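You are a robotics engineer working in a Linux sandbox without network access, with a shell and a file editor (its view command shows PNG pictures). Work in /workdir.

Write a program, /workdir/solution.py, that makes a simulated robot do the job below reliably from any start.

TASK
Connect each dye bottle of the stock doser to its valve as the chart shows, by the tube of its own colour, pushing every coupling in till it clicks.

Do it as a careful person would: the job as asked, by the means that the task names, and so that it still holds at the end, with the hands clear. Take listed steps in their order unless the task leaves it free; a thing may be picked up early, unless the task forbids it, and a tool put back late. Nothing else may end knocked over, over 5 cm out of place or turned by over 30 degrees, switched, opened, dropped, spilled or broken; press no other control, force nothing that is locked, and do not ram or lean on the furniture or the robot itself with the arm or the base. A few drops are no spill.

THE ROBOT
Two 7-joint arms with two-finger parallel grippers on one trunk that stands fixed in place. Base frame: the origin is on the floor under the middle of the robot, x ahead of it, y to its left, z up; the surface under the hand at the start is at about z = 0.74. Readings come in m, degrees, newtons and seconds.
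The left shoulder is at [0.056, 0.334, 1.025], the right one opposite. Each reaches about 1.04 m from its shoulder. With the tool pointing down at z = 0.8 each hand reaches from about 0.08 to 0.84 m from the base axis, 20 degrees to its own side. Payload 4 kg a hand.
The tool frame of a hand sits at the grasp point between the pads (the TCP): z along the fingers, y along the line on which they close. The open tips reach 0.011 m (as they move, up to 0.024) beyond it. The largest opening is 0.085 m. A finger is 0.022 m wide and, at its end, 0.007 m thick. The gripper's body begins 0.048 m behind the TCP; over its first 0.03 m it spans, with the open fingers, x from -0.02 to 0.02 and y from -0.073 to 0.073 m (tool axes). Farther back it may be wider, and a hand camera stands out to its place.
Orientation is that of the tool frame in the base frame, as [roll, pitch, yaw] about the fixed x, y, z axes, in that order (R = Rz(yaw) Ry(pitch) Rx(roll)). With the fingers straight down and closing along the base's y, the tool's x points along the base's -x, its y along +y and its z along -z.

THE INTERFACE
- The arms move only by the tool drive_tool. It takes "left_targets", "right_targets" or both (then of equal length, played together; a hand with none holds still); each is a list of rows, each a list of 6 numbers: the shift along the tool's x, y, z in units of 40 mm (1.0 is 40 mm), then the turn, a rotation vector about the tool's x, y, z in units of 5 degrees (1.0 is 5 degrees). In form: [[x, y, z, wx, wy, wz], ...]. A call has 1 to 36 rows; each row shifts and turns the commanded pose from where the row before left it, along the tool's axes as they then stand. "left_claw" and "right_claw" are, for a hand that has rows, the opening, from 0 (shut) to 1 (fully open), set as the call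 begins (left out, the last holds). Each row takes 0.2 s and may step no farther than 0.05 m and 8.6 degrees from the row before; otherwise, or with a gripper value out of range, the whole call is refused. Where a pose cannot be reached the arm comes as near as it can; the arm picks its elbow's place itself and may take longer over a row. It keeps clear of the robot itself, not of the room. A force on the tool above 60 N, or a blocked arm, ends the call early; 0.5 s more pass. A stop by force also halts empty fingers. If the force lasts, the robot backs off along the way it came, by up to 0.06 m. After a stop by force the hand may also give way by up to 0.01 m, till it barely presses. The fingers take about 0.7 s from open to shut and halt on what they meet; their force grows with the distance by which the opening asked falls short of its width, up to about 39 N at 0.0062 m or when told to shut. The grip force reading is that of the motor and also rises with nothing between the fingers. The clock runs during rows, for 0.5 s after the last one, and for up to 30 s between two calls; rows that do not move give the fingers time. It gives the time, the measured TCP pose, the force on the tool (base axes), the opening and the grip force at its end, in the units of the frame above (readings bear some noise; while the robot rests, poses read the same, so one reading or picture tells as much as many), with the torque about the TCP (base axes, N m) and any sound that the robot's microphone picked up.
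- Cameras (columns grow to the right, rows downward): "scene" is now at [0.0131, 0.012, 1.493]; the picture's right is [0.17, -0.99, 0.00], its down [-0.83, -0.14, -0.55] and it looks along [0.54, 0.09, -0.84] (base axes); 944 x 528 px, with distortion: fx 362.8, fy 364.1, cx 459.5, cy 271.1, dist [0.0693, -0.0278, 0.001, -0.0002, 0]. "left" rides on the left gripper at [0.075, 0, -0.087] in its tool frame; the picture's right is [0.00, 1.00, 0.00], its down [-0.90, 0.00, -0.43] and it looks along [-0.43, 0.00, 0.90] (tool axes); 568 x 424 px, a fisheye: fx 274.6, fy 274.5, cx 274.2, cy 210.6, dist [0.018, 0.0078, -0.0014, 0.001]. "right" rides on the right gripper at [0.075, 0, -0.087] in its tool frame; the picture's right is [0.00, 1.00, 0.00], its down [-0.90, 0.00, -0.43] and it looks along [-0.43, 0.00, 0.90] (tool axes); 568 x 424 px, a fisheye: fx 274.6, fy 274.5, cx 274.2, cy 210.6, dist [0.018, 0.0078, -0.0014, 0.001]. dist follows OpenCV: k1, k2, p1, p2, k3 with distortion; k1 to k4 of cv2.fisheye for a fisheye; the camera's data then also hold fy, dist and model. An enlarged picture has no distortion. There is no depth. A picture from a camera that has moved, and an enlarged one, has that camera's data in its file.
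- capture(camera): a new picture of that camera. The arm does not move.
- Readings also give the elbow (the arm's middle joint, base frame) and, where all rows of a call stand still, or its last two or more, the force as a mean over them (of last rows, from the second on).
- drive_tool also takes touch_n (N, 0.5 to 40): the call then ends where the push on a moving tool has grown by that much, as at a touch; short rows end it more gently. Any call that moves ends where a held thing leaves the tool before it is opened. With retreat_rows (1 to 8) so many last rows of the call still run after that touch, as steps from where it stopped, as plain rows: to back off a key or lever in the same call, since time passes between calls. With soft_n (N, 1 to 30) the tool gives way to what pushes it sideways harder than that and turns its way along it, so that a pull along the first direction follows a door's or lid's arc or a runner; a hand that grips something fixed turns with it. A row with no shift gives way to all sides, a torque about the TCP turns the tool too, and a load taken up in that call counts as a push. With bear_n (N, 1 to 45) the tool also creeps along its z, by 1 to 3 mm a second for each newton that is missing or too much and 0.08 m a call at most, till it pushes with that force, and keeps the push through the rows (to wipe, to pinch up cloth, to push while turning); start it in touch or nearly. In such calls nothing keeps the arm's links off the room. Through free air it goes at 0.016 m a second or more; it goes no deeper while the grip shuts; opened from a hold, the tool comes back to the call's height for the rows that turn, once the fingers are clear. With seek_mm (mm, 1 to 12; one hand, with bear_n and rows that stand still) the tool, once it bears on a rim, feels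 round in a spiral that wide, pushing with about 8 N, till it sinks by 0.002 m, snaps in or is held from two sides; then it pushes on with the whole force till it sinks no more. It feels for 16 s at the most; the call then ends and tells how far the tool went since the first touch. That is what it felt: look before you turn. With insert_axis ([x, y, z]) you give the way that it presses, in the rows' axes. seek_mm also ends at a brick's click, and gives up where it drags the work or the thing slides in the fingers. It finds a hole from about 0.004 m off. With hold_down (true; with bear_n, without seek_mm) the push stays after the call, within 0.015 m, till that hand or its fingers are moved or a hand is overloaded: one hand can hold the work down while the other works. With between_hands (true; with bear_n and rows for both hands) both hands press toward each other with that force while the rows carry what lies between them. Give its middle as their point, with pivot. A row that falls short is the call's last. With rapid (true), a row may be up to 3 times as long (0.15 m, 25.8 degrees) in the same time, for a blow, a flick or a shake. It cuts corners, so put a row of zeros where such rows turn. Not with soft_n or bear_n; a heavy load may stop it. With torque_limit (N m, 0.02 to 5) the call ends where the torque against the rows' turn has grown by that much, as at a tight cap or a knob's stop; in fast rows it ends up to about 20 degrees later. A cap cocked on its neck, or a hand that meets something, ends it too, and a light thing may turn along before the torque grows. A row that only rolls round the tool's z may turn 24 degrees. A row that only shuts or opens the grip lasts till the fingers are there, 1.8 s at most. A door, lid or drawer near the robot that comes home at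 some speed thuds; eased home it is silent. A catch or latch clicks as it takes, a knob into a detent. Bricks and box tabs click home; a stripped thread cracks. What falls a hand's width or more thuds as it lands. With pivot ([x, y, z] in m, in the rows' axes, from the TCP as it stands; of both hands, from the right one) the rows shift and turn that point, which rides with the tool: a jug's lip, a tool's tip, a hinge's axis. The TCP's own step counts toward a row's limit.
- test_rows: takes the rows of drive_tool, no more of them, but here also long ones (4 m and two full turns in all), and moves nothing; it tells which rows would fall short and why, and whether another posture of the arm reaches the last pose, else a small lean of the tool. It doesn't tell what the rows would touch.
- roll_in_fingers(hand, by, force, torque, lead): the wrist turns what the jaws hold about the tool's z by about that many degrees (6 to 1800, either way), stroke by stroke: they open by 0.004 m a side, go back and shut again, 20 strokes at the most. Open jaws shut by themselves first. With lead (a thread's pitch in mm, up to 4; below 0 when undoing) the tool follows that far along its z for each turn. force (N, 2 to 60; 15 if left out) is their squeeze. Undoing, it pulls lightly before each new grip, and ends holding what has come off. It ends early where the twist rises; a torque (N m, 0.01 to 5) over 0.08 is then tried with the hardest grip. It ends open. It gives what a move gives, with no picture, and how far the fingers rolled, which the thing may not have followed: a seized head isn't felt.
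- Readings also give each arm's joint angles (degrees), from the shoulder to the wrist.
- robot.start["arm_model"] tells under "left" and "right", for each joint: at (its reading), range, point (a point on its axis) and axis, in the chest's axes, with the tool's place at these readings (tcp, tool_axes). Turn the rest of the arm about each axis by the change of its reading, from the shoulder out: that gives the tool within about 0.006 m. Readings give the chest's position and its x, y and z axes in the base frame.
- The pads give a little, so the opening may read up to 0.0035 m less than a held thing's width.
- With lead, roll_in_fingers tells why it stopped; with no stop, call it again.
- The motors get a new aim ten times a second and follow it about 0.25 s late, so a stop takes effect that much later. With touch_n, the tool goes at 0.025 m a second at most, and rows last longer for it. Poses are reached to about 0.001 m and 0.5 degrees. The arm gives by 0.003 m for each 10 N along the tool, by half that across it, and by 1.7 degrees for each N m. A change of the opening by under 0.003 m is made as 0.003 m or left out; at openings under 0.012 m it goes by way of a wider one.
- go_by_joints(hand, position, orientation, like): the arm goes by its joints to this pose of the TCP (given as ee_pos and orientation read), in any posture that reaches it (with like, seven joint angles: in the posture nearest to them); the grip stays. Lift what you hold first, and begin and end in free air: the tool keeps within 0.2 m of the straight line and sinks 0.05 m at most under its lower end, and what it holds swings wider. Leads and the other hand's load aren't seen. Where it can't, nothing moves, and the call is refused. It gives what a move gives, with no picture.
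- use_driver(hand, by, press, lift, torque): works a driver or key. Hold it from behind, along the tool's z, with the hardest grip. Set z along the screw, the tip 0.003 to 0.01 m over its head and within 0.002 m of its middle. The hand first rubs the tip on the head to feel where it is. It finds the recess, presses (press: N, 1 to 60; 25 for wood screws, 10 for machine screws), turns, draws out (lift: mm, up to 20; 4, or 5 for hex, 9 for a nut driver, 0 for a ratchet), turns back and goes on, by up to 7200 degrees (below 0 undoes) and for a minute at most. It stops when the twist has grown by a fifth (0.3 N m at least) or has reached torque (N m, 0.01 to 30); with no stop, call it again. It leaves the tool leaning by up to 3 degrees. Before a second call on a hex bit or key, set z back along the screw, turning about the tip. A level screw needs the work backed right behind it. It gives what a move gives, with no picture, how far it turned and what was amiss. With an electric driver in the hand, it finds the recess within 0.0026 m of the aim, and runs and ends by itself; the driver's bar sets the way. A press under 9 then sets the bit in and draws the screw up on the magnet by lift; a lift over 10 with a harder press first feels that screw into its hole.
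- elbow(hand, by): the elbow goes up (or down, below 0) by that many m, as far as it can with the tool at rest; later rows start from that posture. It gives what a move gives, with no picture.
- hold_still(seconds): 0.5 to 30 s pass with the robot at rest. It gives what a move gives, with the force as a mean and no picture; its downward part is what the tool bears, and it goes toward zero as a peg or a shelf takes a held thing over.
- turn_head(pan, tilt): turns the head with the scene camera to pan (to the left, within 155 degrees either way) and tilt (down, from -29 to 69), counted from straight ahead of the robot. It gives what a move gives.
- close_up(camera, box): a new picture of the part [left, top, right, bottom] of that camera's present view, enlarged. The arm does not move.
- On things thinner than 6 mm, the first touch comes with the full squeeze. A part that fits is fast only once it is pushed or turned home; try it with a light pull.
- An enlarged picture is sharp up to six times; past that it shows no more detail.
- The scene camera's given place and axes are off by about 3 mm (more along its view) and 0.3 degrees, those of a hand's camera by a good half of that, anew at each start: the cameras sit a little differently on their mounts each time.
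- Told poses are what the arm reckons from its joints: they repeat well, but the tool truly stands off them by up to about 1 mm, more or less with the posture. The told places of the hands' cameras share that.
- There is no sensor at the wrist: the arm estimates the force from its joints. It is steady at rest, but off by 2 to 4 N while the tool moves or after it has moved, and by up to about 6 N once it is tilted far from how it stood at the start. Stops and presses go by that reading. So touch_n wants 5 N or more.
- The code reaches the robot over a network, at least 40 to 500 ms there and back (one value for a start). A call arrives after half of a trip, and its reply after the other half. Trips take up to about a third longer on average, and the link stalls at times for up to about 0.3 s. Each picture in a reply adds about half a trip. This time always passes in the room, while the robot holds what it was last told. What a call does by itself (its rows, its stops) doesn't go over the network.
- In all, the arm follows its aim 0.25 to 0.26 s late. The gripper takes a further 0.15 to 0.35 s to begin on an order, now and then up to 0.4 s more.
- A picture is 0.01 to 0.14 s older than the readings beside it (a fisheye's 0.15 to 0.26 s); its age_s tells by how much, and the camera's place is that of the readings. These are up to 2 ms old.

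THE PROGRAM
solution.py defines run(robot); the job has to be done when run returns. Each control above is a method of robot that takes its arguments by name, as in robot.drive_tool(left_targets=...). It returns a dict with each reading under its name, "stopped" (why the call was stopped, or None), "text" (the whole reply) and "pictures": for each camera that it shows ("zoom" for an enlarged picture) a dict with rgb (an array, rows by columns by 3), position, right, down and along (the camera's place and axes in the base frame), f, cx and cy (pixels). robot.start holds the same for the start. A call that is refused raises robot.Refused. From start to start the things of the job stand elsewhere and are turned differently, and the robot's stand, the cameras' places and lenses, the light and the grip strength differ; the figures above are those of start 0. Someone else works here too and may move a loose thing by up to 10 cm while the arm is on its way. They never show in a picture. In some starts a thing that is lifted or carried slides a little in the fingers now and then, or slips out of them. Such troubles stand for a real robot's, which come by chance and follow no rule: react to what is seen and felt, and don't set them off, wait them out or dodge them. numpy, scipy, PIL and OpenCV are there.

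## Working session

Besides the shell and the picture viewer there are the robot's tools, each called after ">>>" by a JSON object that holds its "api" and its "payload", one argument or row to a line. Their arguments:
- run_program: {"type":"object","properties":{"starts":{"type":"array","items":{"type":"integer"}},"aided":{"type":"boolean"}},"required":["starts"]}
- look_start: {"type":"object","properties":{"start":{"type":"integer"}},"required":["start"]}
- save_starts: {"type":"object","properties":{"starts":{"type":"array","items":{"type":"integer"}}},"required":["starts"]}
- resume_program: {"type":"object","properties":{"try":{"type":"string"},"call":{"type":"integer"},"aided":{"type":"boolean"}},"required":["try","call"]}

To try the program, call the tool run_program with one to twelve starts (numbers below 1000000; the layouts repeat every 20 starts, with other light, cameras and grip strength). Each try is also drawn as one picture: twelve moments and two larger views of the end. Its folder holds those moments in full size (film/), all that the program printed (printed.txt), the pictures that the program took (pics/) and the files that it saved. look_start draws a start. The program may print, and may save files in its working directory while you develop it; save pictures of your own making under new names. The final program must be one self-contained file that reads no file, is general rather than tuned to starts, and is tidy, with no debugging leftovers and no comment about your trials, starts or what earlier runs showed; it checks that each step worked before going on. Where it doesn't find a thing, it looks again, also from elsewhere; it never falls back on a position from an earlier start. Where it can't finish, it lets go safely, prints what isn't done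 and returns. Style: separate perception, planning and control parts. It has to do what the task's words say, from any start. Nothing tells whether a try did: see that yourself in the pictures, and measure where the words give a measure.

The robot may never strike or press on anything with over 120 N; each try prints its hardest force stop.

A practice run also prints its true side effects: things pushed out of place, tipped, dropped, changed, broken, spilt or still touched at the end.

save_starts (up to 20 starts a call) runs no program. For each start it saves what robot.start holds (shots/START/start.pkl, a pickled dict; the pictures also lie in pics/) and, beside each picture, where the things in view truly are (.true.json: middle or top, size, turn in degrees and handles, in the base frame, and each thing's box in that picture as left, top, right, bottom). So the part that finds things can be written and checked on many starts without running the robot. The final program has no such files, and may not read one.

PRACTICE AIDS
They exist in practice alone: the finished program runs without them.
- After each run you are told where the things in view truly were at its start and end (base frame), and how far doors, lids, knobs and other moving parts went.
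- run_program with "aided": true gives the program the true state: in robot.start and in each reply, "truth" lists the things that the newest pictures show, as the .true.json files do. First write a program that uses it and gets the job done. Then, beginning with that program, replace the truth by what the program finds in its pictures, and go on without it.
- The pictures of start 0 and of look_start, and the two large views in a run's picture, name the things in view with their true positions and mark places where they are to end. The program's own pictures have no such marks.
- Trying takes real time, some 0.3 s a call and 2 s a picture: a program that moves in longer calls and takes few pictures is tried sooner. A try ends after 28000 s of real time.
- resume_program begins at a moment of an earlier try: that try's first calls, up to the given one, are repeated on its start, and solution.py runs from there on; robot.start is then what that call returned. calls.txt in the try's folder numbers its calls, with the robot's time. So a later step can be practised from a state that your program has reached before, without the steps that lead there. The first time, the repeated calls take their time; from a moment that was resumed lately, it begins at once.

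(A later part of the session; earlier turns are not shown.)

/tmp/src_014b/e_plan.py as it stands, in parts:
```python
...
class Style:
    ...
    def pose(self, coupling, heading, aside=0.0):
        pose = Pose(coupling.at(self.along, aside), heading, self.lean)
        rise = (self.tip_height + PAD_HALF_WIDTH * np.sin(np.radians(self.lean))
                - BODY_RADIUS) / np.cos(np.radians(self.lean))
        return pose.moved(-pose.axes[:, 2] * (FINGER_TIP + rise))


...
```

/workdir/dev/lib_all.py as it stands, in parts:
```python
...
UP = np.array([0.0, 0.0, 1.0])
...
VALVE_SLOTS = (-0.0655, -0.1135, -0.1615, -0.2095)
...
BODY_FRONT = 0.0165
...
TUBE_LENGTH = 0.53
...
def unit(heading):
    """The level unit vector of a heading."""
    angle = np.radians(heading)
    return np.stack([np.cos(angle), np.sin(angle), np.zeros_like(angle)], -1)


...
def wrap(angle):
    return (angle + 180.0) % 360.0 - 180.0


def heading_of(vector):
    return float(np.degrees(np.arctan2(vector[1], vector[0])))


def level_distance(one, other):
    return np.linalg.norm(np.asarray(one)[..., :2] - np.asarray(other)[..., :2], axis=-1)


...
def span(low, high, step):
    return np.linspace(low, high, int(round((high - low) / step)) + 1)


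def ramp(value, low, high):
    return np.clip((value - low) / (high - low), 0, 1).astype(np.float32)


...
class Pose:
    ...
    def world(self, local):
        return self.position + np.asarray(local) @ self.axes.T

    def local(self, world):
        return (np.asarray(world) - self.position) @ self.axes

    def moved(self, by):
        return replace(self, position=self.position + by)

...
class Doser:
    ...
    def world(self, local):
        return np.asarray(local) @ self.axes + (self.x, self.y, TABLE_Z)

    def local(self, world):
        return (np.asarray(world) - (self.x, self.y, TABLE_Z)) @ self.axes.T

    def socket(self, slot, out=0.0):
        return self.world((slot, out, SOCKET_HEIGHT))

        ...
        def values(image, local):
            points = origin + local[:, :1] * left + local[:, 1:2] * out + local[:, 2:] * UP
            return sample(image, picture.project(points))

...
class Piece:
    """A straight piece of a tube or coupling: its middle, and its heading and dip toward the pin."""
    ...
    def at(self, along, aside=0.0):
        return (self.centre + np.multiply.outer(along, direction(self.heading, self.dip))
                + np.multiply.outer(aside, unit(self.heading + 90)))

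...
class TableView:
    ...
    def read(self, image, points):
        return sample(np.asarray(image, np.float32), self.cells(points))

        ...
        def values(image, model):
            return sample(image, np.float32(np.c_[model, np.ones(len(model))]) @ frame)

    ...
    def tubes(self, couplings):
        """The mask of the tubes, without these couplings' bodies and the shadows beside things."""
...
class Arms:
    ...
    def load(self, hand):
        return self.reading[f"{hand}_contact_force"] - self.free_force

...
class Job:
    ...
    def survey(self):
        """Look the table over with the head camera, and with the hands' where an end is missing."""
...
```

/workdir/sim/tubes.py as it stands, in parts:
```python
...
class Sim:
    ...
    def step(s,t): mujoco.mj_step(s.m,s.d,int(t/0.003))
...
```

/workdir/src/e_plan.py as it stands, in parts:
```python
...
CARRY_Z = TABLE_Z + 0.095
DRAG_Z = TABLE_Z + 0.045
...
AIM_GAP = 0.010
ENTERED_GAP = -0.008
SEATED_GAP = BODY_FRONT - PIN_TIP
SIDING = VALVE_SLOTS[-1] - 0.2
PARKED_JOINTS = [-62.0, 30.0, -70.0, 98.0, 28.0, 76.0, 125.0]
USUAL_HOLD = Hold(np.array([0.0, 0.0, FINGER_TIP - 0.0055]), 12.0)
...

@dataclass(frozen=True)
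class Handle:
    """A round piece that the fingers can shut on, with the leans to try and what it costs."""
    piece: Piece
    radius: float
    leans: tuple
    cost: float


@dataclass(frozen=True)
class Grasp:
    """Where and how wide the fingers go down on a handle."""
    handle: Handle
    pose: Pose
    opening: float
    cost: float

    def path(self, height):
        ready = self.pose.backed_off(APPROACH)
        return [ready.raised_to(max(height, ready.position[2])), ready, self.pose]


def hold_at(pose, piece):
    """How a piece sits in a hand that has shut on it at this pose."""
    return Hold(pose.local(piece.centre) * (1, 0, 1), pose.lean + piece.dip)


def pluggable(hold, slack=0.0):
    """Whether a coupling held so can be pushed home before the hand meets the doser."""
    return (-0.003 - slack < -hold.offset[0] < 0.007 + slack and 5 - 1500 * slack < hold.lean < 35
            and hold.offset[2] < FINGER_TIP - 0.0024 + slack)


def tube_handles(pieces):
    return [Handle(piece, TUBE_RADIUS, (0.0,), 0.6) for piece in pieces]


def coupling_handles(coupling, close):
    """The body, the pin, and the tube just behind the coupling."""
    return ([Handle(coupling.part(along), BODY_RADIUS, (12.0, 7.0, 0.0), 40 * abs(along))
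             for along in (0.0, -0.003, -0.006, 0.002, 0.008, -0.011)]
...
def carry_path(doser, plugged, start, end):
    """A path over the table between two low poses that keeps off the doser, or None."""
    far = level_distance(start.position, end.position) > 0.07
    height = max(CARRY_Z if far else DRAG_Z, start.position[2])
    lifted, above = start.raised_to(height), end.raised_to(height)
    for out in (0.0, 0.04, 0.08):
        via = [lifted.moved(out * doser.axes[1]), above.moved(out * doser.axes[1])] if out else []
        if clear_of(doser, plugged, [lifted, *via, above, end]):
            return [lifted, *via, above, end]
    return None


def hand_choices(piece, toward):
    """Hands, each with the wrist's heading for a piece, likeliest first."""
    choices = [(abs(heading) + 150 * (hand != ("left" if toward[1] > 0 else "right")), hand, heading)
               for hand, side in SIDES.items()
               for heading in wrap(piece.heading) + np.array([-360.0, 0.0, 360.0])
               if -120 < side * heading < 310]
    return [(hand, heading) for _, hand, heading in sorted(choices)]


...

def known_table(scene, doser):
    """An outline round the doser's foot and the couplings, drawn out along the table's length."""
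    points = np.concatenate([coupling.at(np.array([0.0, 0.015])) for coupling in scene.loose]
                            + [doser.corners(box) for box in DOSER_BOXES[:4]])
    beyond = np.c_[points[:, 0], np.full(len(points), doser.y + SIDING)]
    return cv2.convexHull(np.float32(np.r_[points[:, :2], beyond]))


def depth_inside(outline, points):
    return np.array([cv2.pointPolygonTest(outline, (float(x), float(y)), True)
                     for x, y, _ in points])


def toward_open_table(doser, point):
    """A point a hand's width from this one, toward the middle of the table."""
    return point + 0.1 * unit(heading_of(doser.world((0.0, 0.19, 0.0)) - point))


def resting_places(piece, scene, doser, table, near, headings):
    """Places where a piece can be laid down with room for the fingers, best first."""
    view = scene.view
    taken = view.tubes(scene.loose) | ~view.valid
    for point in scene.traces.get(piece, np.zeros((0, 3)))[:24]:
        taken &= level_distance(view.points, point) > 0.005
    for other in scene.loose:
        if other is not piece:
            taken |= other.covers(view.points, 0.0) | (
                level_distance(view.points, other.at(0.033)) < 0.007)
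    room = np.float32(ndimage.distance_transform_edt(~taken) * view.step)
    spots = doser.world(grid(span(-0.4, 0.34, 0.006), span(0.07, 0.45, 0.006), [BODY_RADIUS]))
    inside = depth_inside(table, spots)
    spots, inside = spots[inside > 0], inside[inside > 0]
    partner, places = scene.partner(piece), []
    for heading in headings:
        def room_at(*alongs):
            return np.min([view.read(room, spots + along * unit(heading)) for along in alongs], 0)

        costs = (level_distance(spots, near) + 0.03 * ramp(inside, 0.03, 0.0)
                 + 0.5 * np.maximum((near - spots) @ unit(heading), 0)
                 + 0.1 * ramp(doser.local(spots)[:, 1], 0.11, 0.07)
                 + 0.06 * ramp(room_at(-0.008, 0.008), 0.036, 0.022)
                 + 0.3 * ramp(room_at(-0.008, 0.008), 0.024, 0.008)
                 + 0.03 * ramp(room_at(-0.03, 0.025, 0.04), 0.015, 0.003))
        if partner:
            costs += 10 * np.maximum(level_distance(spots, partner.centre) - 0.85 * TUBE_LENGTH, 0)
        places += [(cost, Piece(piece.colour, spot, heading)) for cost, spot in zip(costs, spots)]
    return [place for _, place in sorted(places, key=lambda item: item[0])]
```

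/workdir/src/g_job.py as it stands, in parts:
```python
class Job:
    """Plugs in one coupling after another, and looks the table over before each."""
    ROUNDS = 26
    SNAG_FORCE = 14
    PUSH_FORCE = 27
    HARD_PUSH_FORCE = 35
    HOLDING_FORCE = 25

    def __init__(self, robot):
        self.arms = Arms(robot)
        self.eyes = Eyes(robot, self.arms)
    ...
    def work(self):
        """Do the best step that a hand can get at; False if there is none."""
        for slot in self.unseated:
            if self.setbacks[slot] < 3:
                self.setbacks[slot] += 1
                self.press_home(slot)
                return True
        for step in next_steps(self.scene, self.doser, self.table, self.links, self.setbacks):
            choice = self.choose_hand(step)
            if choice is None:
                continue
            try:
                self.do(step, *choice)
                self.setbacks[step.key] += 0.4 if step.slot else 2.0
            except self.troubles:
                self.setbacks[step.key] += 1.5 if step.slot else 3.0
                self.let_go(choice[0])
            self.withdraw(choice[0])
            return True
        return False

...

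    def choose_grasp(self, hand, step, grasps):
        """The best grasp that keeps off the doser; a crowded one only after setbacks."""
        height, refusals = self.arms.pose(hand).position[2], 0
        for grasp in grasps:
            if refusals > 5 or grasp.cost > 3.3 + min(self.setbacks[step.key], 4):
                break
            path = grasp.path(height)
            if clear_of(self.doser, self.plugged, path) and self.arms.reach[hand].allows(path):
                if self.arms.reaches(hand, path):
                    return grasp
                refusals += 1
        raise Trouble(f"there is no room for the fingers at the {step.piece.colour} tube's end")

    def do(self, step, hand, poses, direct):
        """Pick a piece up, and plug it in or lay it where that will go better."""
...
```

```bash
cd /workdir && grep -h "check_hold" runs/020_start*/notes.txt 2>/dev/null | sed 's/.*geo err/geo err/' | head -5; ls runs/020_start37; cat dev/notes.py; cat dev/t_push.py; cat dev/resume.py
```

```text
geo err(-1.3,-0.2,-0.5,tilt90,dip-0) new err(-1.9,-0.2,-0.6,tilt90,dip0) read [-0.0012 1 0.4116]
geo err(-1.8,-0.4,-0.1,tilt90,dip-0) new err(-2.6,-0.4,-0.2,tilt90,dip0) read [-0.0016 1 0.3408]
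geo err(1.2,0.2,-1.0,tilt94,dip0) new err(2.4,0.2,0.2,tilt94,dip-6) read [0.0012 -6 0.5374]
geo err(-1.2,0.0,-0.1,tilt90,dip-0) new err(-2.5,0.0,-0.2,tilt90,dip0) read [-0.0026 1 0.6136]
geo err(-0.8,-0.2,0.2,tilt90,dip-0) new err(0.6,-0.2,0.2,tilt90,dip-0) read [0.0028 0 0.2753]
calls.txt
film
film.png
log.pkl
notes.txt
pics
printed.txt
solution.py
states.pkl
# usage: notes.py RUN FROM TO
import sys,re
a,b=int(sys.argv[2]),int(sys.argv[3])
for l in open(f'/workdir/runs/{sys.argv[1]}/notes.txt'):
    m=re.match(r'\s*#(\d+)',l)
    if m and a<=int(m[1])<=b and 'look_closely' not in l: print(l.rstrip()[:int(sys.argv[4]) if len(sys.argv)>4 else 300])
import pickle,glob,sys,numpy as np
rows=[]
for d in sorted(glob.glob(f'/workdir/runs/{sys.argv[1]}')):
    LOG=[x for x in pickle.load(open(d+'/log.pkl','rb'))[1] if isinstance(x[2],dict)]
    i=0
    while i<len(LOG):
        if 'pivot' in LOG[i][1]:
            j=i
            while j<len(LOG) and 'pivot' in LOG[j][1]: j+=1
            h='left' if 'left_targets' in LOG[i][1] else 'right'
            P=np.array([LOG[k][2][h+'_ee_pos'] for k in range(i-1,j-1)]); F=-np.array([LOG[k][2][h+'_contact_force'][0] for k in range(i-1,j-1)])
            click=any('snap' in LOG[k][2]['text'] for k in range(i,j))
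            adv=np.diff(P[:,0])*1e3; loaded=(F[1:]>14)&(F[:-1]>14)
            n=len(adv)-(1 if click else 0)
            rows.append((adv[:n][loaded[:n]].sum(),d[-7:],i,click,' '.join(f'{f:.0f}' for f in F[1:]),adv.sum()))
            i=j
        else: i+=1
rows.sort(key=lambda r:-r[0])
for r in rows[:26]: print(f'{r[0]:.1f} {r[1]} {r[2]} {r[3]} total {r[5]:.0f}: {r[4]}')
print(len(rows)); 
for r in rows[26:]:
    if not r[3]: print(f'{r[0]:.1f} {r[1]} {r[2]} {r[3]} total {r[5]:.0f}: {r[4]}')
# usage: resume.py RUN N ; appends to solution.py the job's state at the start of the do() that began after call N
import sys,pickle,base64
d=f'/workdir/runs/{sys.argv[1]}'; S=pickle.load(open(d+'/states.pkl','rb')); st,LOG=pickle.load(open(d+'/log.pkl','rb'))
n=int(sys.argv[2]); assert n in S, sorted(S)
blob=base64.b64encode(pickle.dumps((S[n],{k:st[k] for k in ('arm_model','chest position','chest axes')}))).decode()
open('/workdir/solution.py','a').write(f'''
import base64 as _b
_S, _ST = _pk.loads(_b.b64decode("{blob}"))
_init = Reach.__init__
Reach.__init__ = lambda s, start, hand: _init(s, _ST, hand)
def _resume(self):
    _P.n = {n}; _P.start.update(_ST)
    self.doser = Doser(*_S['doser']); self.links = _S['links']; self.plugged = _S['plugged']; self.unseated = _S.get('unseated', {{}}); self.table = _S['table']
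    self.eyes.offsets = _S['offsets']; self.setbacks = _S['setbacks']; self.failed_grasps = _S['failed']
    self.arms.rest(); self.arms.headings = {{h: parking(h).heading for h in SIDES}}
    self.eyes.overview = self.eyes.look('scene')
    self.survey()
    for _ in range(int({sys.argv[3] if len(sys.argv)>3 else 26})):
        if not self.missing() or not self.work():
            return
        self.survey()
Job.run = _resume
''')
print('resume at call',n)
```

```bash
cd /workdir && cat > dev/t_drift.py <<'EOF'
# how the loose couplings move from survey to survey, by the step between them
import re,glob,sys,numpy as np
for d in sorted(glob.glob('/workdir/runs/'+sys.argv[1])):
    prev=None; step=None; D=None
    for l in open(d+'/notes.txt'):
        m=re.search(r'measure_doser.*D\(([-\d.]+),([-\d.]+),([-\d.]+)\)',l)
        if m: D=list(map(float,m.groups())); h=np.radians(D[2]); L=np.array([-np.sin(h),np.cos(h)]); O=-np.array([np.cos(h),np.sin(h)])
        m=re.search(r' do\[<(\w+) (\w+)\(([-\d.]+),([-\d.]+).*?\) (\S+)>',l)
        if m: step=m.groups()
        if ' survey[' in l:
            cur=[(c,np.array([float(x),float(y)]),float(hh)) for c,x,y,hh in re.findall(r'(\w+)\(([-\d.]+),([-\d.]+),[\d.]+,([-\d]+),',l)]
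            if prev and step and step[0]=='plug' and step[1]==sys.argv[2]:
                a=[p for p in prev if p[0]==step[1]]; b=[p for p in cur if p[0]==step[1]]
                if len(a)==2 and len(b)<=1:
                    o=max(a,key=lambda p:np.linalg.norm(p[1]-[float(step[2]),float(step[3])])); t=min(a,key=lambda p:np.linalg.norm(p[1]-[float(step[2]),float(step[3])]))
                    f=lambda p:f'l{(p[1]-D[:2])@L:.3f} o{(p[1]-D[:2])@O:.3f} h{p[2]-D[2]:.0f}'
                    print(d[-11:],step[4],'taken',f(t),'| free',f(o),'->',(f(b[0])+f'  dl {(b[0][1]-o[1])@L:+.3f} do {(b[0][1]-o[1])@O:+.3f}') if b else 'LOST')
            prev=cur
EOF
python dev/t_drift.py '0[12][780]_*' red; echo; python dev/t_drift.py '0[12][780]_*' blue
```

```text
Traceback (most recent call last):
  File "/workdir/dev/t_drift.py", line 5, in <module>
    for l in open(d+'/notes.txt'):
             ~~~~^^^^^^^^^^^^^^^^
FileNotFoundError: [Errno 2] No such file or directory: '/workdir/runs/010_start0/notes.txt'
Traceback (most recent call last):
  File "/workdir/dev/t_drift.py", line 5, in <module>
    for l in open(d+'/notes.txt'):
             ~~~~^^^^^^^^^^^^^^^^
FileNotFoundError: [Errno 2] No such file or directory: '/workdir/runs/010_start0/notes.txt'
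```

```bash
cd /workdir && for c in red blue; do python dev/t_drift.py '018_*' $c; python dev/t_drift.py '020_*' $c; echo; done
```

```text
/018_start1 -0.1615 taken l0.063 o0.126 h120 | free l0.171 o0.208 h86 -> l0.114 o0.156 h103  dl -0.057 do -0.052
018_start10 -0.1615 taken l-0.019 o0.005 h-50 | free l0.083 o0.223 h111 -> l0.086 o0.222 h122  dl +0.003 do -0.001
018_start11 -0.1615 taken l0.081 o0.163 h75 | free l0.069 o0.270 h110 -> l0.107 o0.274 h110  dl +0.038 do +0.005
018_start13 -0.1615 taken l0.144 o0.272 h99 | free l0.136 o0.300 h103 -> l0.071 o0.285 h93  dl -0.065 do -0.015
018_start15 -0.1615 taken l0.073 o0.136 h53 | free l0.050 o0.097 h66 -> l0.055 o0.104 h63  dl +0.005 do +0.008
018_start17 -0.1615 taken l0.261 o0.225 h85 | free l0.265 o0.258 h86 -> l0.118 o0.154 h92  dl -0.147 do -0.104
018_start18 -0.1615 taken l0.232 o0.217 h73 | free l0.241 o0.249 h73 -> l0.164 o0.251 h94  dl -0.077 do +0.002
018_start19 -0.1615 taken l0.007 o0.226 h132 | free l-0.029 o0.258 h136 -> l-0.049 o0.253 h147  dl -0.020 do -0.004
/018_start3 -0.1615 taken l0.044 o0.206 h39 | free l0.140 o0.305 h63 -> LOST
/018_start4 -0.1615 taken l0.296 o0.168 h83 | free l0.318 o0.226 h80 -> l0.073 o0.099 h58  dl -0.245 do -0.127
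/018_start5 -0.1615 taken l0.115 o0.205 h95 | free l0.106 o0.257 h93 -> l0.067 o0.254 h85  dl -0.039 do -0.003
/018_start7 -0.1615 taken l0.204 o0.229 h108 | free l0.184 o0.287 h110 -> l0.106 o0.243 h133  dl -0.078 do -0.043
020_start21 0.21 taken l0.052 o0.122 h78 | free l0.031 o0.206 h117 -> l0.208 o0.108 h84  dl +0.177 do -0.097
020_start22 0.21 taken l0.269 o0.128 h74 | free l0.267 o0.174 h96 -> l0.269 o0.166 h102  dl +0.002 do -0.009
020_start23 0.21 taken l0.227 o0.247 h99 | free l0.228 o0.306 h98 -> l0.263 o0.319 h114  dl +0.035 do +0.014
020_start24 0.21 taken l0.291 o0.167 h75 | free l0.300 o0.224 h74 -> l0.322 o0.222 h84  dl +0.022 do -0.002
020_start26 0.21 taken l0.203 o0.242 h86 | free l0.211 o0.289 h91 -> l0.277 o0.311 h113  dl +0.066 do +0.022
020_start28 0.21 taken l0.193 o0.146 h83 | free l0.182 o0.187 h111 -> l0.198 o0.163 h131  dl +0.016 do -0.024
020_start29 0.21 taken l0.119 o0.225 h97 | free l0.143 o0.247 h106 -> l0.169 o0.277 h108  dl +0.026 do +0.031
020_start30 0.21 taken l0.051 o0.240 h113 | free l0.011 o0.243 h147 -> l0.003 o0.248 h160  dl -0.008 do +0.005
020_start32 0.21 taken l0.186 o0.271 h95 | free l0.183 o0.305 h96 -> LOST
020_start35 0.21 taken l0.096 o0.164 h78 | free l0.082 o0.122 h73 -> LOST
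020_start36 0.21 taken l0.265 o0.225 h84 | free l0.268 o0.259 h84 -> l0.312 o0.264 h95  dl +0.043 do +0.005
020_start37 0.21 taken l0.261 o0.229 h86 | free l0.267 o0.262 h86 -> l0.315 o0.263 h94  dl +0.048 do +0.001

/018_start1 -0.2095 taken l0.251 o0.062 h98 | free l0.259 o0.033 h95 -> l0.259 o0.030 h96  dl +0.001 do -0.003
018_start10 -0.2095 taken l0.168 o0.202 h99 | free l0.159 o0.230 h95 -> l0.114 o0.193 h107  dl -0.045 do -0.036
018_start11 -0.2095 taken l0.226 o0.180 h90 | free l0.223 o0.213 h90 -> l0.218 o0.179 h106  dl -0.006 do -0.034
018_start13 -0.2095 taken l0.051 o0.105 h40 | free l0.151 o0.206 h104 -> l0.145 o0.203 h103  dl -0.006 do -0.003
018_start15 -0.2095 taken l-0.148 o0.107 h-34 | free l0.136 o0.021 h62 -> l0.131 o0.019 h68  dl -0.004 do -0.002
018_start17 -0.2095 taken l0.115 o0.090 h49 | free l0.194 o0.183 h73 -> l0.166 o0.171 h76  dl -0.029 do -0.012
018_start18 -0.2095 taken l0.276 o0.101 h82 | free l0.281 o0.141 h72 -> l0.128 o0.086 h85  dl -0.153 do -0.055
018_start19 -0.2095 taken l-0.109 o0.148 h-1 | free l0.093 o0.187 h75 -> l0.095 o0.182 h84  dl +0.002 do -0.005
/018_start3 -0.2095 taken l0.187 o0.233 h110 | free l-0.112 o0.146 h27 -> l-0.112 o0.110 h173  dl +0.000 do -0.036
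/018_start4 -0.2095 taken l0.272 o0.088 h84 | free l0.282 o0.131 h80 -> l0.121 o0.237 h80  dl -0.161 do +0.105
/018_start5 -0.2095 taken l0.182 o0.119 h91 | free l0.180 o0.155 h88 -> l0.103 o0.205 h105  dl -0.078 do +0.050
/018_start7 -0.2095 taken l0.211 o0.151 h94 | free l0.207 o0.184 h96 -> l0.197 o0.201 h106  dl -0.010 do +0.016
020_start21 0.106 taken l0.251 o0.062 h97 | free l0.227 o0.114 h125 -> l0.186 o0.151 h150  dl -0.041 do +0.037
020_start22 0.106 taken l0.280 o0.081 h77 | free l0.285 o0.120 h86 -> l0.210 o0.129 h79  dl -0.076 do +0.009
020_start23 0.106 taken l0.159 o0.219 h112 | free l0.124 o0.257 h102 -> l0.125 o0.257 h102  dl +0.001 do +0.000
020_start24 0.106 taken l0.183 o0.110 h92 | free l0.178 o0.146 h96 -> l0.166 o0.120 h72  dl -0.013 do -0.026
020_start26 0.106 taken l0.208 o0.154 h86 | free l0.209 o0.188 h90 -> l0.227 o0.179 h69  dl +0.018 do -0.009
020_start28 0.106 taken l0.310 o0.084 h69 | free l0.319 o0.115 h74 -> l0.227 o0.130 h53  dl -0.092 do +0.015
020_start29 0.106 taken l0.202 o0.116 h78 | free l0.198 o0.152 h85 -> l0.188 o0.162 h85  dl -0.010 do +0.010
020_start30 0.106 taken l0.189 o0.199 h99 | free l0.180 o0.234 h91 -> l0.183 o0.233 h96  dl +0.002 do -0.001
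020_start32 0.106 taken l0.191 o0.169 h91 | free l0.182 o0.205 h90 -> l0.189 o0.204 h95  dl +0.007 do -0.001
020_start35 0.106 taken l0.219 o0.113 h86 | free l0.200 o0.041 h54 -> l0.034 o0.122 h57  dl -0.165 do +0.082
020_start36 0.106 taken l0.260 o0.114 h81 | free l0.267 o0.148 h81 -> l0.222 o0.163 h68  dl -0.045 do +0.015
020_start37 0.106 taken l0.259 o0.139 h86 | free l0.260 o0.173 h88 -> l0.226 o0.181 h74  dl -0.035 do +0.008
```

```bash
cd /workdir && grep -h "NOCLICK" runs/020_*/notes.txt | cut -c1-140; cat > dev/t_depth.py <<'EOF'
import pickle,glob,sys,numpy as np
tab={}
for d in sorted(glob.glob(f'/workdir/runs/{sys.argv[1]}')):
    LOG=[x for x in pickle.load(open(d+'/log.pkl','rb'))[1] if isinstance(x[2],dict)]
    i=0
    while i<len(LOG):
        if 'pivot' in LOG[i][1]:
            j=i
            while j<len(LOG) and 'pivot' in LOG[j][1]: j+=1
            h='left' if 'left_targets' in LOG[i][1] else 'right'
            P=np.array([LOG[k][2][h+'_ee_pos'] for k in range(i-1,j-1)]); F=-np.array([LOG[k][2][h+'_contact_force'][0] for k in range(i-1,j-1)])
            click=any('snap' in LOG[k][2]['text'] for k in range(i,j))
            if click and j-i>8:
                dep=np.linalg.norm(P[:,:2]-P[-1,:2],axis=1)*1e3
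                for a,f in zip(dep,F): tab.setdefault(int(a//2)*2,[]).append(f)
                tab.setdefault('start',[]).append(dep[0])
            i=j
        else: i+=1
print('travel from entered to click',np.percentile(tab.pop('start'),[0,5,25,50,75,95,100]).round(1))
for k in sorted(tab,reverse=True): print(k,len(tab[k]),np.percentile(tab[k],[5,50,90,100]).round(0))
EOF
python dev/t_depth.py '020_*'
```

```text
#200-213 push_home[left 0.106 H(0.4,16.3,11.4) 27 0.02365] -> None n13 peak28 gap-16.7 NOCLICK
#75-86 push_home[right 0.054 H(-5.6,19.7,1.0) 27 0.02771] -> None n11 peak28 gap-13.7 NOCLICK
#142-161 push_home[right -0.0655 H(1.1,18.7,11.9) 27 0.02729] -> None n19 peak31 gap-29.6 NOCLICK
#246-256 push_home[left 0.106 H(-3.5,19.3,3.8) 27 0.01744] -> None n10 peak27 gap-20.0 NOCLICK
#341-353 push_home[right -0.1615 H(1.2,17.8,14.3) 27 0.0281] -> None n12 peak27 gap-14.7 NOCLICK
#427-434 push_home[right -0.1615 H(-3.4,17.3,4.1) 27 0.03059] -> None n7 peak27 gap-4.2 NOCLICK
#485-503 push_home[right -0.1615 H(0.8,16.8,11.6) 27 0.02773] -> None n18 peak28 gap-26.9 NOCLICK
#516-537 push_home[right -0.1615 H(-3.9,19.3,12.0) 35 0.026] -> None n21 peak36 gap-46.1 NOCLICK
#552-567 push_home[right -0.1615 H(-3.9,19.3,12.0) 35 0.026] -> None n15 peak35 gap-55.4 NOCLICK
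#584-601 push_home[right -0.1615 H(-3.9,19.3,12.0) 35 0.026] -> None n17 peak35 gap-67.8 NOCLICK
#122-132 push_home[right -0.0655 H(0.3,21.3,11.5) 27 0.02844] -> None n10 peak27 gap-3.9 NOCLICK
travel from entered to click [11.6 19.1 23.4 24.8 26.  27.6 30.9]
30 1 [0. 0. 0. 0.]
28 2 [1. 1. 1. 1.]
26 26 [-1.  1.  4.  6.]
24 62 [-1.  1.  3. 10.]
22 75 [-0.  2.  4. 11.]
20 127 [-1.  2.  7. 18.]
18 201 [ 2.  6.  9. 18.]
16 77 [ 5.  8. 13. 22.]
14 53 [ 3.  5. 17. 20.]
12 202 [ 2.  6. 16. 25.]
10 308 [ 5. 13. 19. 26.]
8 114 [12. 17. 21. 28.]
6 5 [11. 12. 15. 15.]
4 40 [ 9. 12. 15. 18.]
2 83 [ 8. 11. 15. 20.]
0 118 [ 8. 11. 13. 20.]
```

```bash
cd /workdir && cat > dev/t_herr.py <<'EOF'
import re,glob,sys,numpy as np
R=[]
for d in sorted(glob.glob('/workdir/runs/'+sys.argv[1])):
    L=open(d+'/notes.txt').read().split('\n')
    for i,l in enumerate(L):
        m=re.search(r'#(\d+).*check_hold\[(\w+) H\(.*?\) (\w+)\].*geo err\((.*?)\) new err\((.*?)\) read \[(.*?)\]',l)
        if not m: continue
        p=lambda s:[float(re.sub('[a-z]','',x)) for x in s.split(',')]
        g,n=p(m[4]),p(m[5]); rd=list(map(float,m[6].split()))
        nxt=' '.join(L[i+1:i+7]); seek='first touch' in nxt.split('push_home')[0]; pk=re.search(r'peak(\d+) gap(\S+) (\w+)',nxt)
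        # tip height error: believed - true
        tip=lambda e:e[2]-33*np.sin(np.radians(e[4]))+33*np.sin(np.radians(90-e[3]))
        R.append((d[-7:],m[1],m[2][0],m[3],g[0],g[2],90-g[3],rd[0]*1e3,rd[1],rd[2],n[0],n[2],n[4]-(90-n[3]),tip(g),tip(n),seek,pk[1] if pk else '',pk[3] if pk else ''))
for r in R:
    if r[15] or abs(r[8])>2 or abs(r[6])>2 or abs(r[14])>1.5 or r[17]!='click': print('%s #%s %s %-6s geo a%5.1f z%5.1f truedip%3.0f | read a%5.1f d%3.0f q%.2f | new a%5.1f z%5.1f d%3.0f | tip %5.1f -> %5.1f seek=%s %s %s'%r)
A=np.array([r[4:15] for r in R],float); print(len(R),'mean',A.mean(0).round(2),'\nstd',A.std(0).round(2))
EOF
python dev/t_herr.py '020_*'
```

```text
start21 #118 l yellow geo a  1.2 z -1.0 truedip -4 | read a  1.2 d -6 q0.54 | new a  2.4 z  0.2 d -2 | tip  -3.3 ->   1.3 seek=True 26 click
start21 #430 l red    geo a -0.7 z  0.3 truedip -8 | read a  0.0 d -7 q0.57 | new a -0.8 z  1.7 d  1 | tip  -4.3 ->   1.1 seek=True 23 click
start21 #494 l red    geo a -0.4 z -2.3 truedip -7 | read a  4.2 d -9 q0.51 | new a  3.6 z -0.5 d -2 | tip  -6.3 ->   0.6 seek=False 22 click
start22 #141 r yellow geo a -1.0 z -0.3 truedip  2 | read a -1.6 d  3 q0.68 | new a -1.8 z -0.6 d -1 | tip   0.9 ->  -0.0 seek=False 19 click
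start22 #340 l red    geo a  1.0 z -0.7 truedip -1 | read a  1.4 d -3 q0.47 | new a  1.6 z -0.4 d -1 | tip  -1.3 ->   0.2 seek=False 20 click
start22 #387 r red    geo a -2.4 z -1.7 truedip -3 | read a  1.2 d -4 q0.45 | new a -1.8 z -1.3 d  1 | tip  -3.4 ->  -1.9 seek=False 16 click
start23 #139 r yellow geo a -0.8 z  0.7 truedip  3 | read a  0.2 d  3 q0.54 | new a -0.7 z  0.4 d -2 | tip   2.4 ->   1.6 seek=False 25 click
start23 #361 l red    geo a -1.1 z  0.3 truedip  0 | read a  3.0 d -2 q0.47 | new a  1.9 z  0.7 d -2 | tip   0.3 ->   1.9 seek=False 22 click
start24 #115 r yellow geo a -2.1 z  0.1 truedip  0 | read a  0.0 d -2 q0.64 | new a -2.1 z  0.3 d -1 | tip   0.1 ->   0.9 seek=True 25 click
start24 #195 l blue   geo a  1.5 z  0.7 truedip  1 | read a -0.8 d -1 q0.40 | new a  1.1 z  0.8 d -2 | tip   1.3 ->   2.0 seek=True 28 NOCLICK
start24 #332 l red    geo a  0.3 z -0.4 truedip  0 | read a  0.2 d -3 q0.51 | new a  0.4 z -0.1 d -1 | tip  -0.4 ->   0.5 seek=False 18 click
start26 #71 r black  geo a  1.0 z -2.9 truedip -7 | read a  6.2 d-11 q0.37 | new a  7.0 z -0.7 d -4 | tip  -6.9 ->   1.6 seek=False 28 NOCLICK
start26 #138 r yellow geo a  3.5 z  0.2 truedip  2 | read a  1.4 d  0 q0.61 | new a  4.2 z  0.2 d -2 | tip   1.4 ->   1.4 seek=False 31 NOCLICK
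start26 #241 l blue   geo a  1.1 z -1.6 truedip -4 | read a  3.4 d -8 q0.49 | new a  4.4 z -0.0 d -4 | tip  -3.9 ->   2.3 seek=True 27 NOCLICK
start26 #302 r blue   geo a  1.0 z  0.2 truedip  0 | read a  3.0 d -3 q0.43 | new a  4.0 z  0.8 d -3 | tip   0.2 ->   2.5 seek=True  
start26 #348 l red    geo a  0.8 z -0.6 truedip -2 | read a  2.0 d -4 q0.59 | new a  1.8 z -0.2 d  0 | tip  -1.8 ->  -0.2 seek=False 21 click
start28 #144 r yellow geo a  0.2 z -0.2 truedip  2 | read a -3.2 d  3 q0.69 | new a -3.0 z -0.8 d  1 | tip   1.0 ->  -1.4 seek=False 20 click
start28 #185 r yellow geo a -0.6 z -0.4 truedip -1 | read a -2.8 d  0 q0.49 | new a -2.0 z -0.4 d  2 | tip  -1.6 ->  -1.6 seek=False 14 click
start28 #338 l red    geo a -0.1 z  0.2 truedip  2 | read a -0.6 d  3 q0.41 | new a -0.4 z -0.1 d  0 | tip   1.4 ->  -0.1 seek=False 18 click
start29 #73 r black  geo a -0.0 z  0.8 truedip  4 | read a  0.8 d  3 q0.29 | new a  0.4 z  0.5 d -3 | tip   3.1 ->   2.2 seek=False 26 click
start29 #116 r yellow geo a  0.4 z  0.9 truedip  5 | read a  0.8 d  4 q0.57 | new a  0.8 z  0.5 d -3 | tip   3.8 ->   2.2 seek=False 20 click
start29 #159 r yellow geo a -0.5 z -1.5 truedip -5 | read a  1.6 d -5 q0.61 | new a  1.0 z -0.5 d  0 | tip  -4.4 ->  -0.5 seek=False 18 click
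start29 #248 r blue   geo a  1.7 z -1.0 truedip -2 | read a -2.0 d -3 q0.29 | new a  0.7 z -0.7 d  0 | tip  -2.2 ->  -0.7 seek=False 15 click
start29 #337 r red    geo a  2.1 z -0.5 truedip  6 | read a -1.2 d  4 q0.33 | new a  1.5 z -0.9 d -4 | tip   2.9 ->   1.4 seek=False 27 NOCLICK
start29 #397 r red    geo a -0.9 z  0.5 truedip -2 | read a  3.0 d-12 q0.40 | new a  1.9 z  2.9 d-10 | tip  -0.7 ->   8.6 seek=False  
start29 #423 r red    geo a -0.6 z  0.2 truedip  1 | read a  2.8 d -8 q0.47 | new a  2.1 z  1.8 d -9 | tip   0.8 ->   7.0 seek=False 27 NOCLICK
start29 #481 r red    geo a -1.1 z  0.3 truedip -1 | read a -0.4 d -1 q0.46 | new a -1.3 z  0.4 d  0 | tip  -0.3 ->   0.4 seek=False 28 NOCLICK
start30 #32 r black  geo a -0.9 z -0.4 truedip  1 | read a -0.2 d  3 q0.37 | new a -1.0 z -0.7 d  0 | tip   0.2 ->  -0.7 seek=False 21 click
start30 #76 r black  geo a  0.0 z  0.5 truedip  5 | read a -0.6 d  5 q0.33 | new a -0.6 z -0.5 d  0 | tip   3.4 ->  -0.5 seek=False 18 click
start30 #370 l red    geo a -1.3 z -1.2 truedip -3 | read a -0.4 d -3 q0.43 | new a -1.5 z -0.9 d  1 | tip  -2.9 ->  -1.5 seek=False 17 click
start32 #202 l blue   geo a -3.1 z -1.0 truedip  0 | read a  3.8 d -3 q0.56 | new a  0.7 z -0.4 d -3 | tip  -1.0 ->   1.3 seek=True 21 click
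start32 #246 r blue   geo a -0.7 z  0.1 truedip  3 | read a -2.6 d  3 q0.45 | new a -2.0 z -0.2 d -2 | tip   1.8 ->   1.0 seek=False 21 click
start32 #288 l red    geo a -3.9 z -0.4 truedip  0 | read a  4.0 d -3 q0.41 | new a  0.1 z  0.2 d -3 | tip  -0.4 ->   1.9 seek=True 19 click
start32 #513 l red    geo a -0.8 z -1.0 truedip -6 | read a  2.0 d -9 q0.55 | new a  1.0 z  0.8 d -3 | tip  -4.4 ->   2.5 seek=True 23 click
start35 #32 r black  geo a -1.9 z  0.1 truedip -2 | read a -1.0 d -3 q0.27 | new a -2.4 z  0.4 d  1 | tip  -1.1 ->  -0.2 seek=False 16 click
start35 #451 l red    geo a -0.2 z  0.6 truedip -3 | read a -2.2 d -3 q0.39 | new a -1.3 z  0.9 d  1 | tip  -1.1 ->   0.3 seek=False 16 click
start37 #118 r yellow geo a -1.0 z -4.3 truedip  1 | read a  1.6 d -1 q0.69 | new a -0.2 z -4.2 d -1 | tip  -3.7 ->  -3.6 seek=False 27 NOCLICK
start37 #195 l yellow geo a -2.2 z  0.7 truedip  1 | read a -0.8 d  3 q0.77 | new a -2.6 z  0.4 d  0 | tip   1.3 ->   0.4 seek=False 15 click
98 mean [-0.94 -0.14 -0.3  -0.22 -0.81  0.46 -0.97  0.02 -0.54 -0.32  0.33] 
std [1.51 0.8  2.18 1.98 3.1  0.13 2.24 0.77 1.84 1.72 1.49]
```

```bash
cd /workdir && cat >> dev/t_herr.py <<'EOF'
print('----')
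K=np.array([not(r[0]=='start29' and r[1] in('397','423')) for r in R]); A=A[K]; S=np.array([r[2]=='l' for r in R])[K]
X=np.c_[A[:,3],A[:,4],np.ones(len(A))]
for name,y in (('true ahead',-A[:,0]),('true dip',A[:,2]),('true z',-A[:,1]),('tip',-A[:,9])):
    w=np.linalg.lstsq(X,y,rcond=None)[0]; e=y-X@w; print(name,w.round(2),'std',y.std().round(2),'->',e.std().round(2),'max',np.abs(e).max().round(1),'left mean',e[S].mean().round(2))
for sh in (.5,.6,.7,.8,1): e=A[:,2]-sh*A[:,4]; print(sh,e.std().round(2),np.abs(e).max().round(1))
EOF
python dev/t_herr.py '020_*' | sed -n '/----/,$p';  python dev/t_herr.py '018_*' | sed -n '/----/,$p'
```

```text
----
true ahead [-0.02  0.06  0.98] std 1.53 -> 1.51 max 4.5 left mean -0.26
true dip [0.4  0.84 0.34] std 2.19 -> 0.92 max 2.8 left mean -0.12
true z [ 0.02 -0.13  0.08] std 0.8 -> 0.69 max 4.1 left mean -0.23
tip [-0.22 -0.62 -0.12] std 1.74 -> 0.85 max 3.6 left mean -0.16
0.5 1.21 4.5
0.6 1.12 3.8
0.7 1.11 3.2
0.8 1.17 2.8
1 1.45 4.0
----
true ahead [0.71 0.34 0.6 ] std 3.02 -> 2.22 max 7.6 left mean -0.95
true dip [-0.03  0.48  0.47] std 1.97 -> 1.51 max 4.5 left mean -0.16
true z [ 0.23 -0.08 -0.33] std 1.39 -> 1.24 max 4.9 left mean 0.05
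tip [ 0.24 -0.36 -0.57] std 1.9 -> 1.54 max 5.2 left mean 0.15
0.5 1.52 5.5
0.6 1.55 6.6
0.7 1.62 7.7
0.8 1.72 8.8
1 2.03 11.0
```

```bash
cd /workdir && rm -rf /tmp/src_020 && cp -r src /tmp/src_020 && cp -r src /workdir/dev/src_020 && python - <<'EOF'
import re
p='src/e_plan.py'; s=open(p).read()
s=s.replace('''ENTERED_GAP = -0.008
''','''ENTERED_GAP = -0.012
LODGED_GAP = -0.018
''')
s=s.replace('''SIDING = VALVE_SLOTS[-1] - 0.2
''','''APRON = 0.085
SIDING = VALVE_SLOTS[-1] - 0.2
''')
s=s.replace('''    far = level_distance(start.position, end.position) > 0.07
    height = max(CARRY_Z if far else DRAG_Z, start.position[2])
''','''    low = level_distance(start.position, end.position) < 0.07 and end.position[2] < DRAG_Z
    height = max(DRAG_Z if low else CARRY_Z, start.position[2])
''')
s=s.replace('''def hand_choices(''','''def hop(start, end):
    """A path that steps over any tube before a socket, which a level one would push along."""
    return [start.moved(0.03 * UP), end.moved(0.03 * UP), end]


def hand_choices(''')
a=s.index('@dataclass(frozen=True)\nclass Step'); b=s.index('def known_table')
s=s[:a]+'''@dataclass(frozen=True)
class Step:
    """A coupling to plug into a slot, or, with no slot, a piece to lay down near a goal.

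    `slack` is the length of tube from the piece to the `anchor`, an end that is to stay put.
    """
    piece: Piece
    goal: np.ndarray
    key: tuple
    anchor: Coupling
    slack: float = TUBE_LENGTH
    slot: float = None


def open_piece(scene, doser, table, end, along):
    """A piece of an end's tube that the fingers get at, about so far from the end; and how far."""
    trace = scene.traces[end]
    points, ways = trace[2:-2], trace[:-4] - trace[4:]
    lengths = 0.005 * np.arange(2, len(trace) - 2)
    others = [other for other in scene.traces if other.colour != end.colour]
    near = np.concatenate([np.ones((1, 3))] + [scene.traces[other] for other in others]
                          + [other.at(span(-0.02, 0.04, 0.005)) for other in scene.traces])
    room = level_distance(points[:, None], near).min(1)
    costs = (np.abs(lengths - along) + 0.15 * ramp(room, 0.022, 0.008)
             + ramp(doser.local(points)[:, 1], 0.08, 0.04)
             + ramp(depth_inside(table, points), -0.035, -0.08))
    best = np.argmin(costs)
    askew = wrap(2 * (heading_of(ways[best]) - doser.heading)) / 2
    return Piece(end.colour, points[best], doser.heading + askew), lengths[best]


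def draw_step(scene, doser, table, end, key):
    """Draw an end that can't be taken into the open, by its tube."""
    piece, along = open_piece(scene, doser, table, end, 0.04)
    partner = scene.partner(end)
    goal = (open_table(doser) if partner in scene.plugged.values() else
            piece.centre + 0.1 * unit(heading_of(doser.world((0.0, 0.19, 0.0)) - piece.centre)))
    return Step(piece, goal, key, partner, TUBE_LENGTH - along)


def find_step(scene, doser, table, end, key):
    """Draw an end that isn't seen into the open, by what shows of the tube from its other end."""
    piece, along = open_piece(scene, doser, table, end, 0.005 * len(scene.traces[end]) - 0.06)
    return Step(piece, open_table(doser), key, end, along + 0.03)


def shoves_off(scene, doser, table, end, slot):
    """Whether plugging an end in would pull its tube's bend, and so the other end, to the edge."""
    bend = scene.traces[end][:50][-1]
    pull = level_distance(bend, doser.socket(slot, BODY_FRONT)) - level_distance(bend, end.centre)
    return pull > 0.02 and depth_inside(table, [scene.partner(end).at(0.7 * pull)])[0] < -0.01


def next_steps(scene, doser, table, links, setbacks):
    """What can be done next, best first; a step falls behind by its setbacks so far.

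    Short links come first, so that later tubes pass round them.  Each tube goes to the nearer
    socket first, so that its long move drags no loose end into the other tubes.  An end that has
    to wait is first moved away from the sockets, and from the table's edge.
    """
    steps = []
    for turn, colour in enumerate(sorted(links, key=lambda key: links[key][0] - links[key][1])):
        free = [slot for slot in links[colour] if slot not in scene.plugged]
        loose = sorted((end for end in scene.loose if end.colour == colour),
                       key=lambda end: doser.local(end.centre)[1])
        for index, end in enumerate(loose):
            key, rank, partner = (colour, len(free), index), 4 * turn + index, scene.partner(end)
            left, out, _ = doser.local(end.centre)
            if steps and out < APRON:
                steps.append((3.5, Step(end, doser.world((left, 0.15, 0)), (*key, "clear"), partner)))
            slot = min(free, key=lambda slot: level_distance(doser.socket(slot), end.centre))
            step = Step(end, doser.socket(slot), (*key, "plug"), partner, slot=slot)
            if (partner in loose and setbacks[colour, "shelter"] < 0.7
                    and shoves_off(scene, doser, table, end, slot)):
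                rank += setbacks[step.key]
                step = Step(partner, partner.at(-0.08), (colour, "shelter"), end)
            steps.append((rank, step))
            if len(scene.traces[end]) > 8:
                steps.append((4 * turn + index + 2.6,
                              draw_step(scene, doser, table, end, (*key, "draw"))))
        ends = scene.ends(colour)
        if len(ends) == 1 and len(scene.traces[ends[0]]) > 8:
            steps.append((4 * turn + 2, find_step(scene, doser, table, ends[0], (colour, "find"))))
    return [step for _, step in sorted(steps, key=lambda item: item[0] + setbacks[item[1].key])]


'''+s[b:]
a=s.index('def toward_open_table'); b=s.index('def resting_places')
s=s[:a]+'''def open_table(doser):
    """A point of the table beside the tubes that hang from the sockets."""
    return doser.world((VALVE_SLOTS[-1] - 0.06, 0.2, 0.0))


'''+s[b:]
s=s.replace('''def resting_places(piece, scene, doser, table, near, headings):
    """Places where a piece can be laid down with room for the fingers, best first."""
    view = scene.view
''','''def resting_places(step, scene, doser, table, near, headings):
    """Places where a step's piece can be laid down with room for the fingers, best first."""
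    view, piece = scene.view, step.piece
''')
s=s.replace('''    partner, places = scene.partner(piece), []
''','''    places = []
''')
s=s.replace('''        if partner:
            costs += 10 * np.maximum(level_distance(spots, partner.centre) - 0.85 * TUBE_LENGTH, 0)
''','''        if step.anchor:
            costs += 10 * np.maximum(
                level_distance(spots, step.anchor.centre) - 0.85 * step.slack, 0)
''')
open(p,'w').write(s)

p='src/g_job.py'; s=open(p).read()
s=s.replace('ROUNDS = 26','ROUNDS = 30')
s=s.replace('''            if self.setbacks[slot] < 3:''','''            if self.setbacks[slot] < 4:''')
s=s.replace('''            try:
                self.do(step, *choice)
                self.setbacks[step.key] += 0.4 if step.slot else 2.0
            except self.troubles:
                self.setbacks[step.key] += 1.5 if step.slot else 3.0
''','''            self.setbacks[step.key] += 0.4 if isinstance(step.piece, Coupling) else 1.9
            try:
                self.do(step, *choice)
            except self.troubles:
                self.setbacks[step.key] += 1.1
''')
s=s.replace('''grasp.cost > 3.3 + min(self.setbacks[step.key], 4):''','''grasp.cost > 3.3 + min(setbacks, 4):''')
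s=s.replace('''    def choose_grasp(self, hand, step, grasps):
        """The best grasp that keeps off the doser; a crowded one only after setbacks."""
        height, refusals = self.arms.pose(hand).position[2], 0
''','''    def choose_grasp(self, hand, step, grasps):
        """The best grasp that keeps off the doser; a crowded one only after setbacks."""
        height, setbacks, refusals = self.arms.pose(hand).position[2], self.setbacks[step.key], 0
''')
open(p,'w').write(s)
EOF
```

```text
(no output)
```

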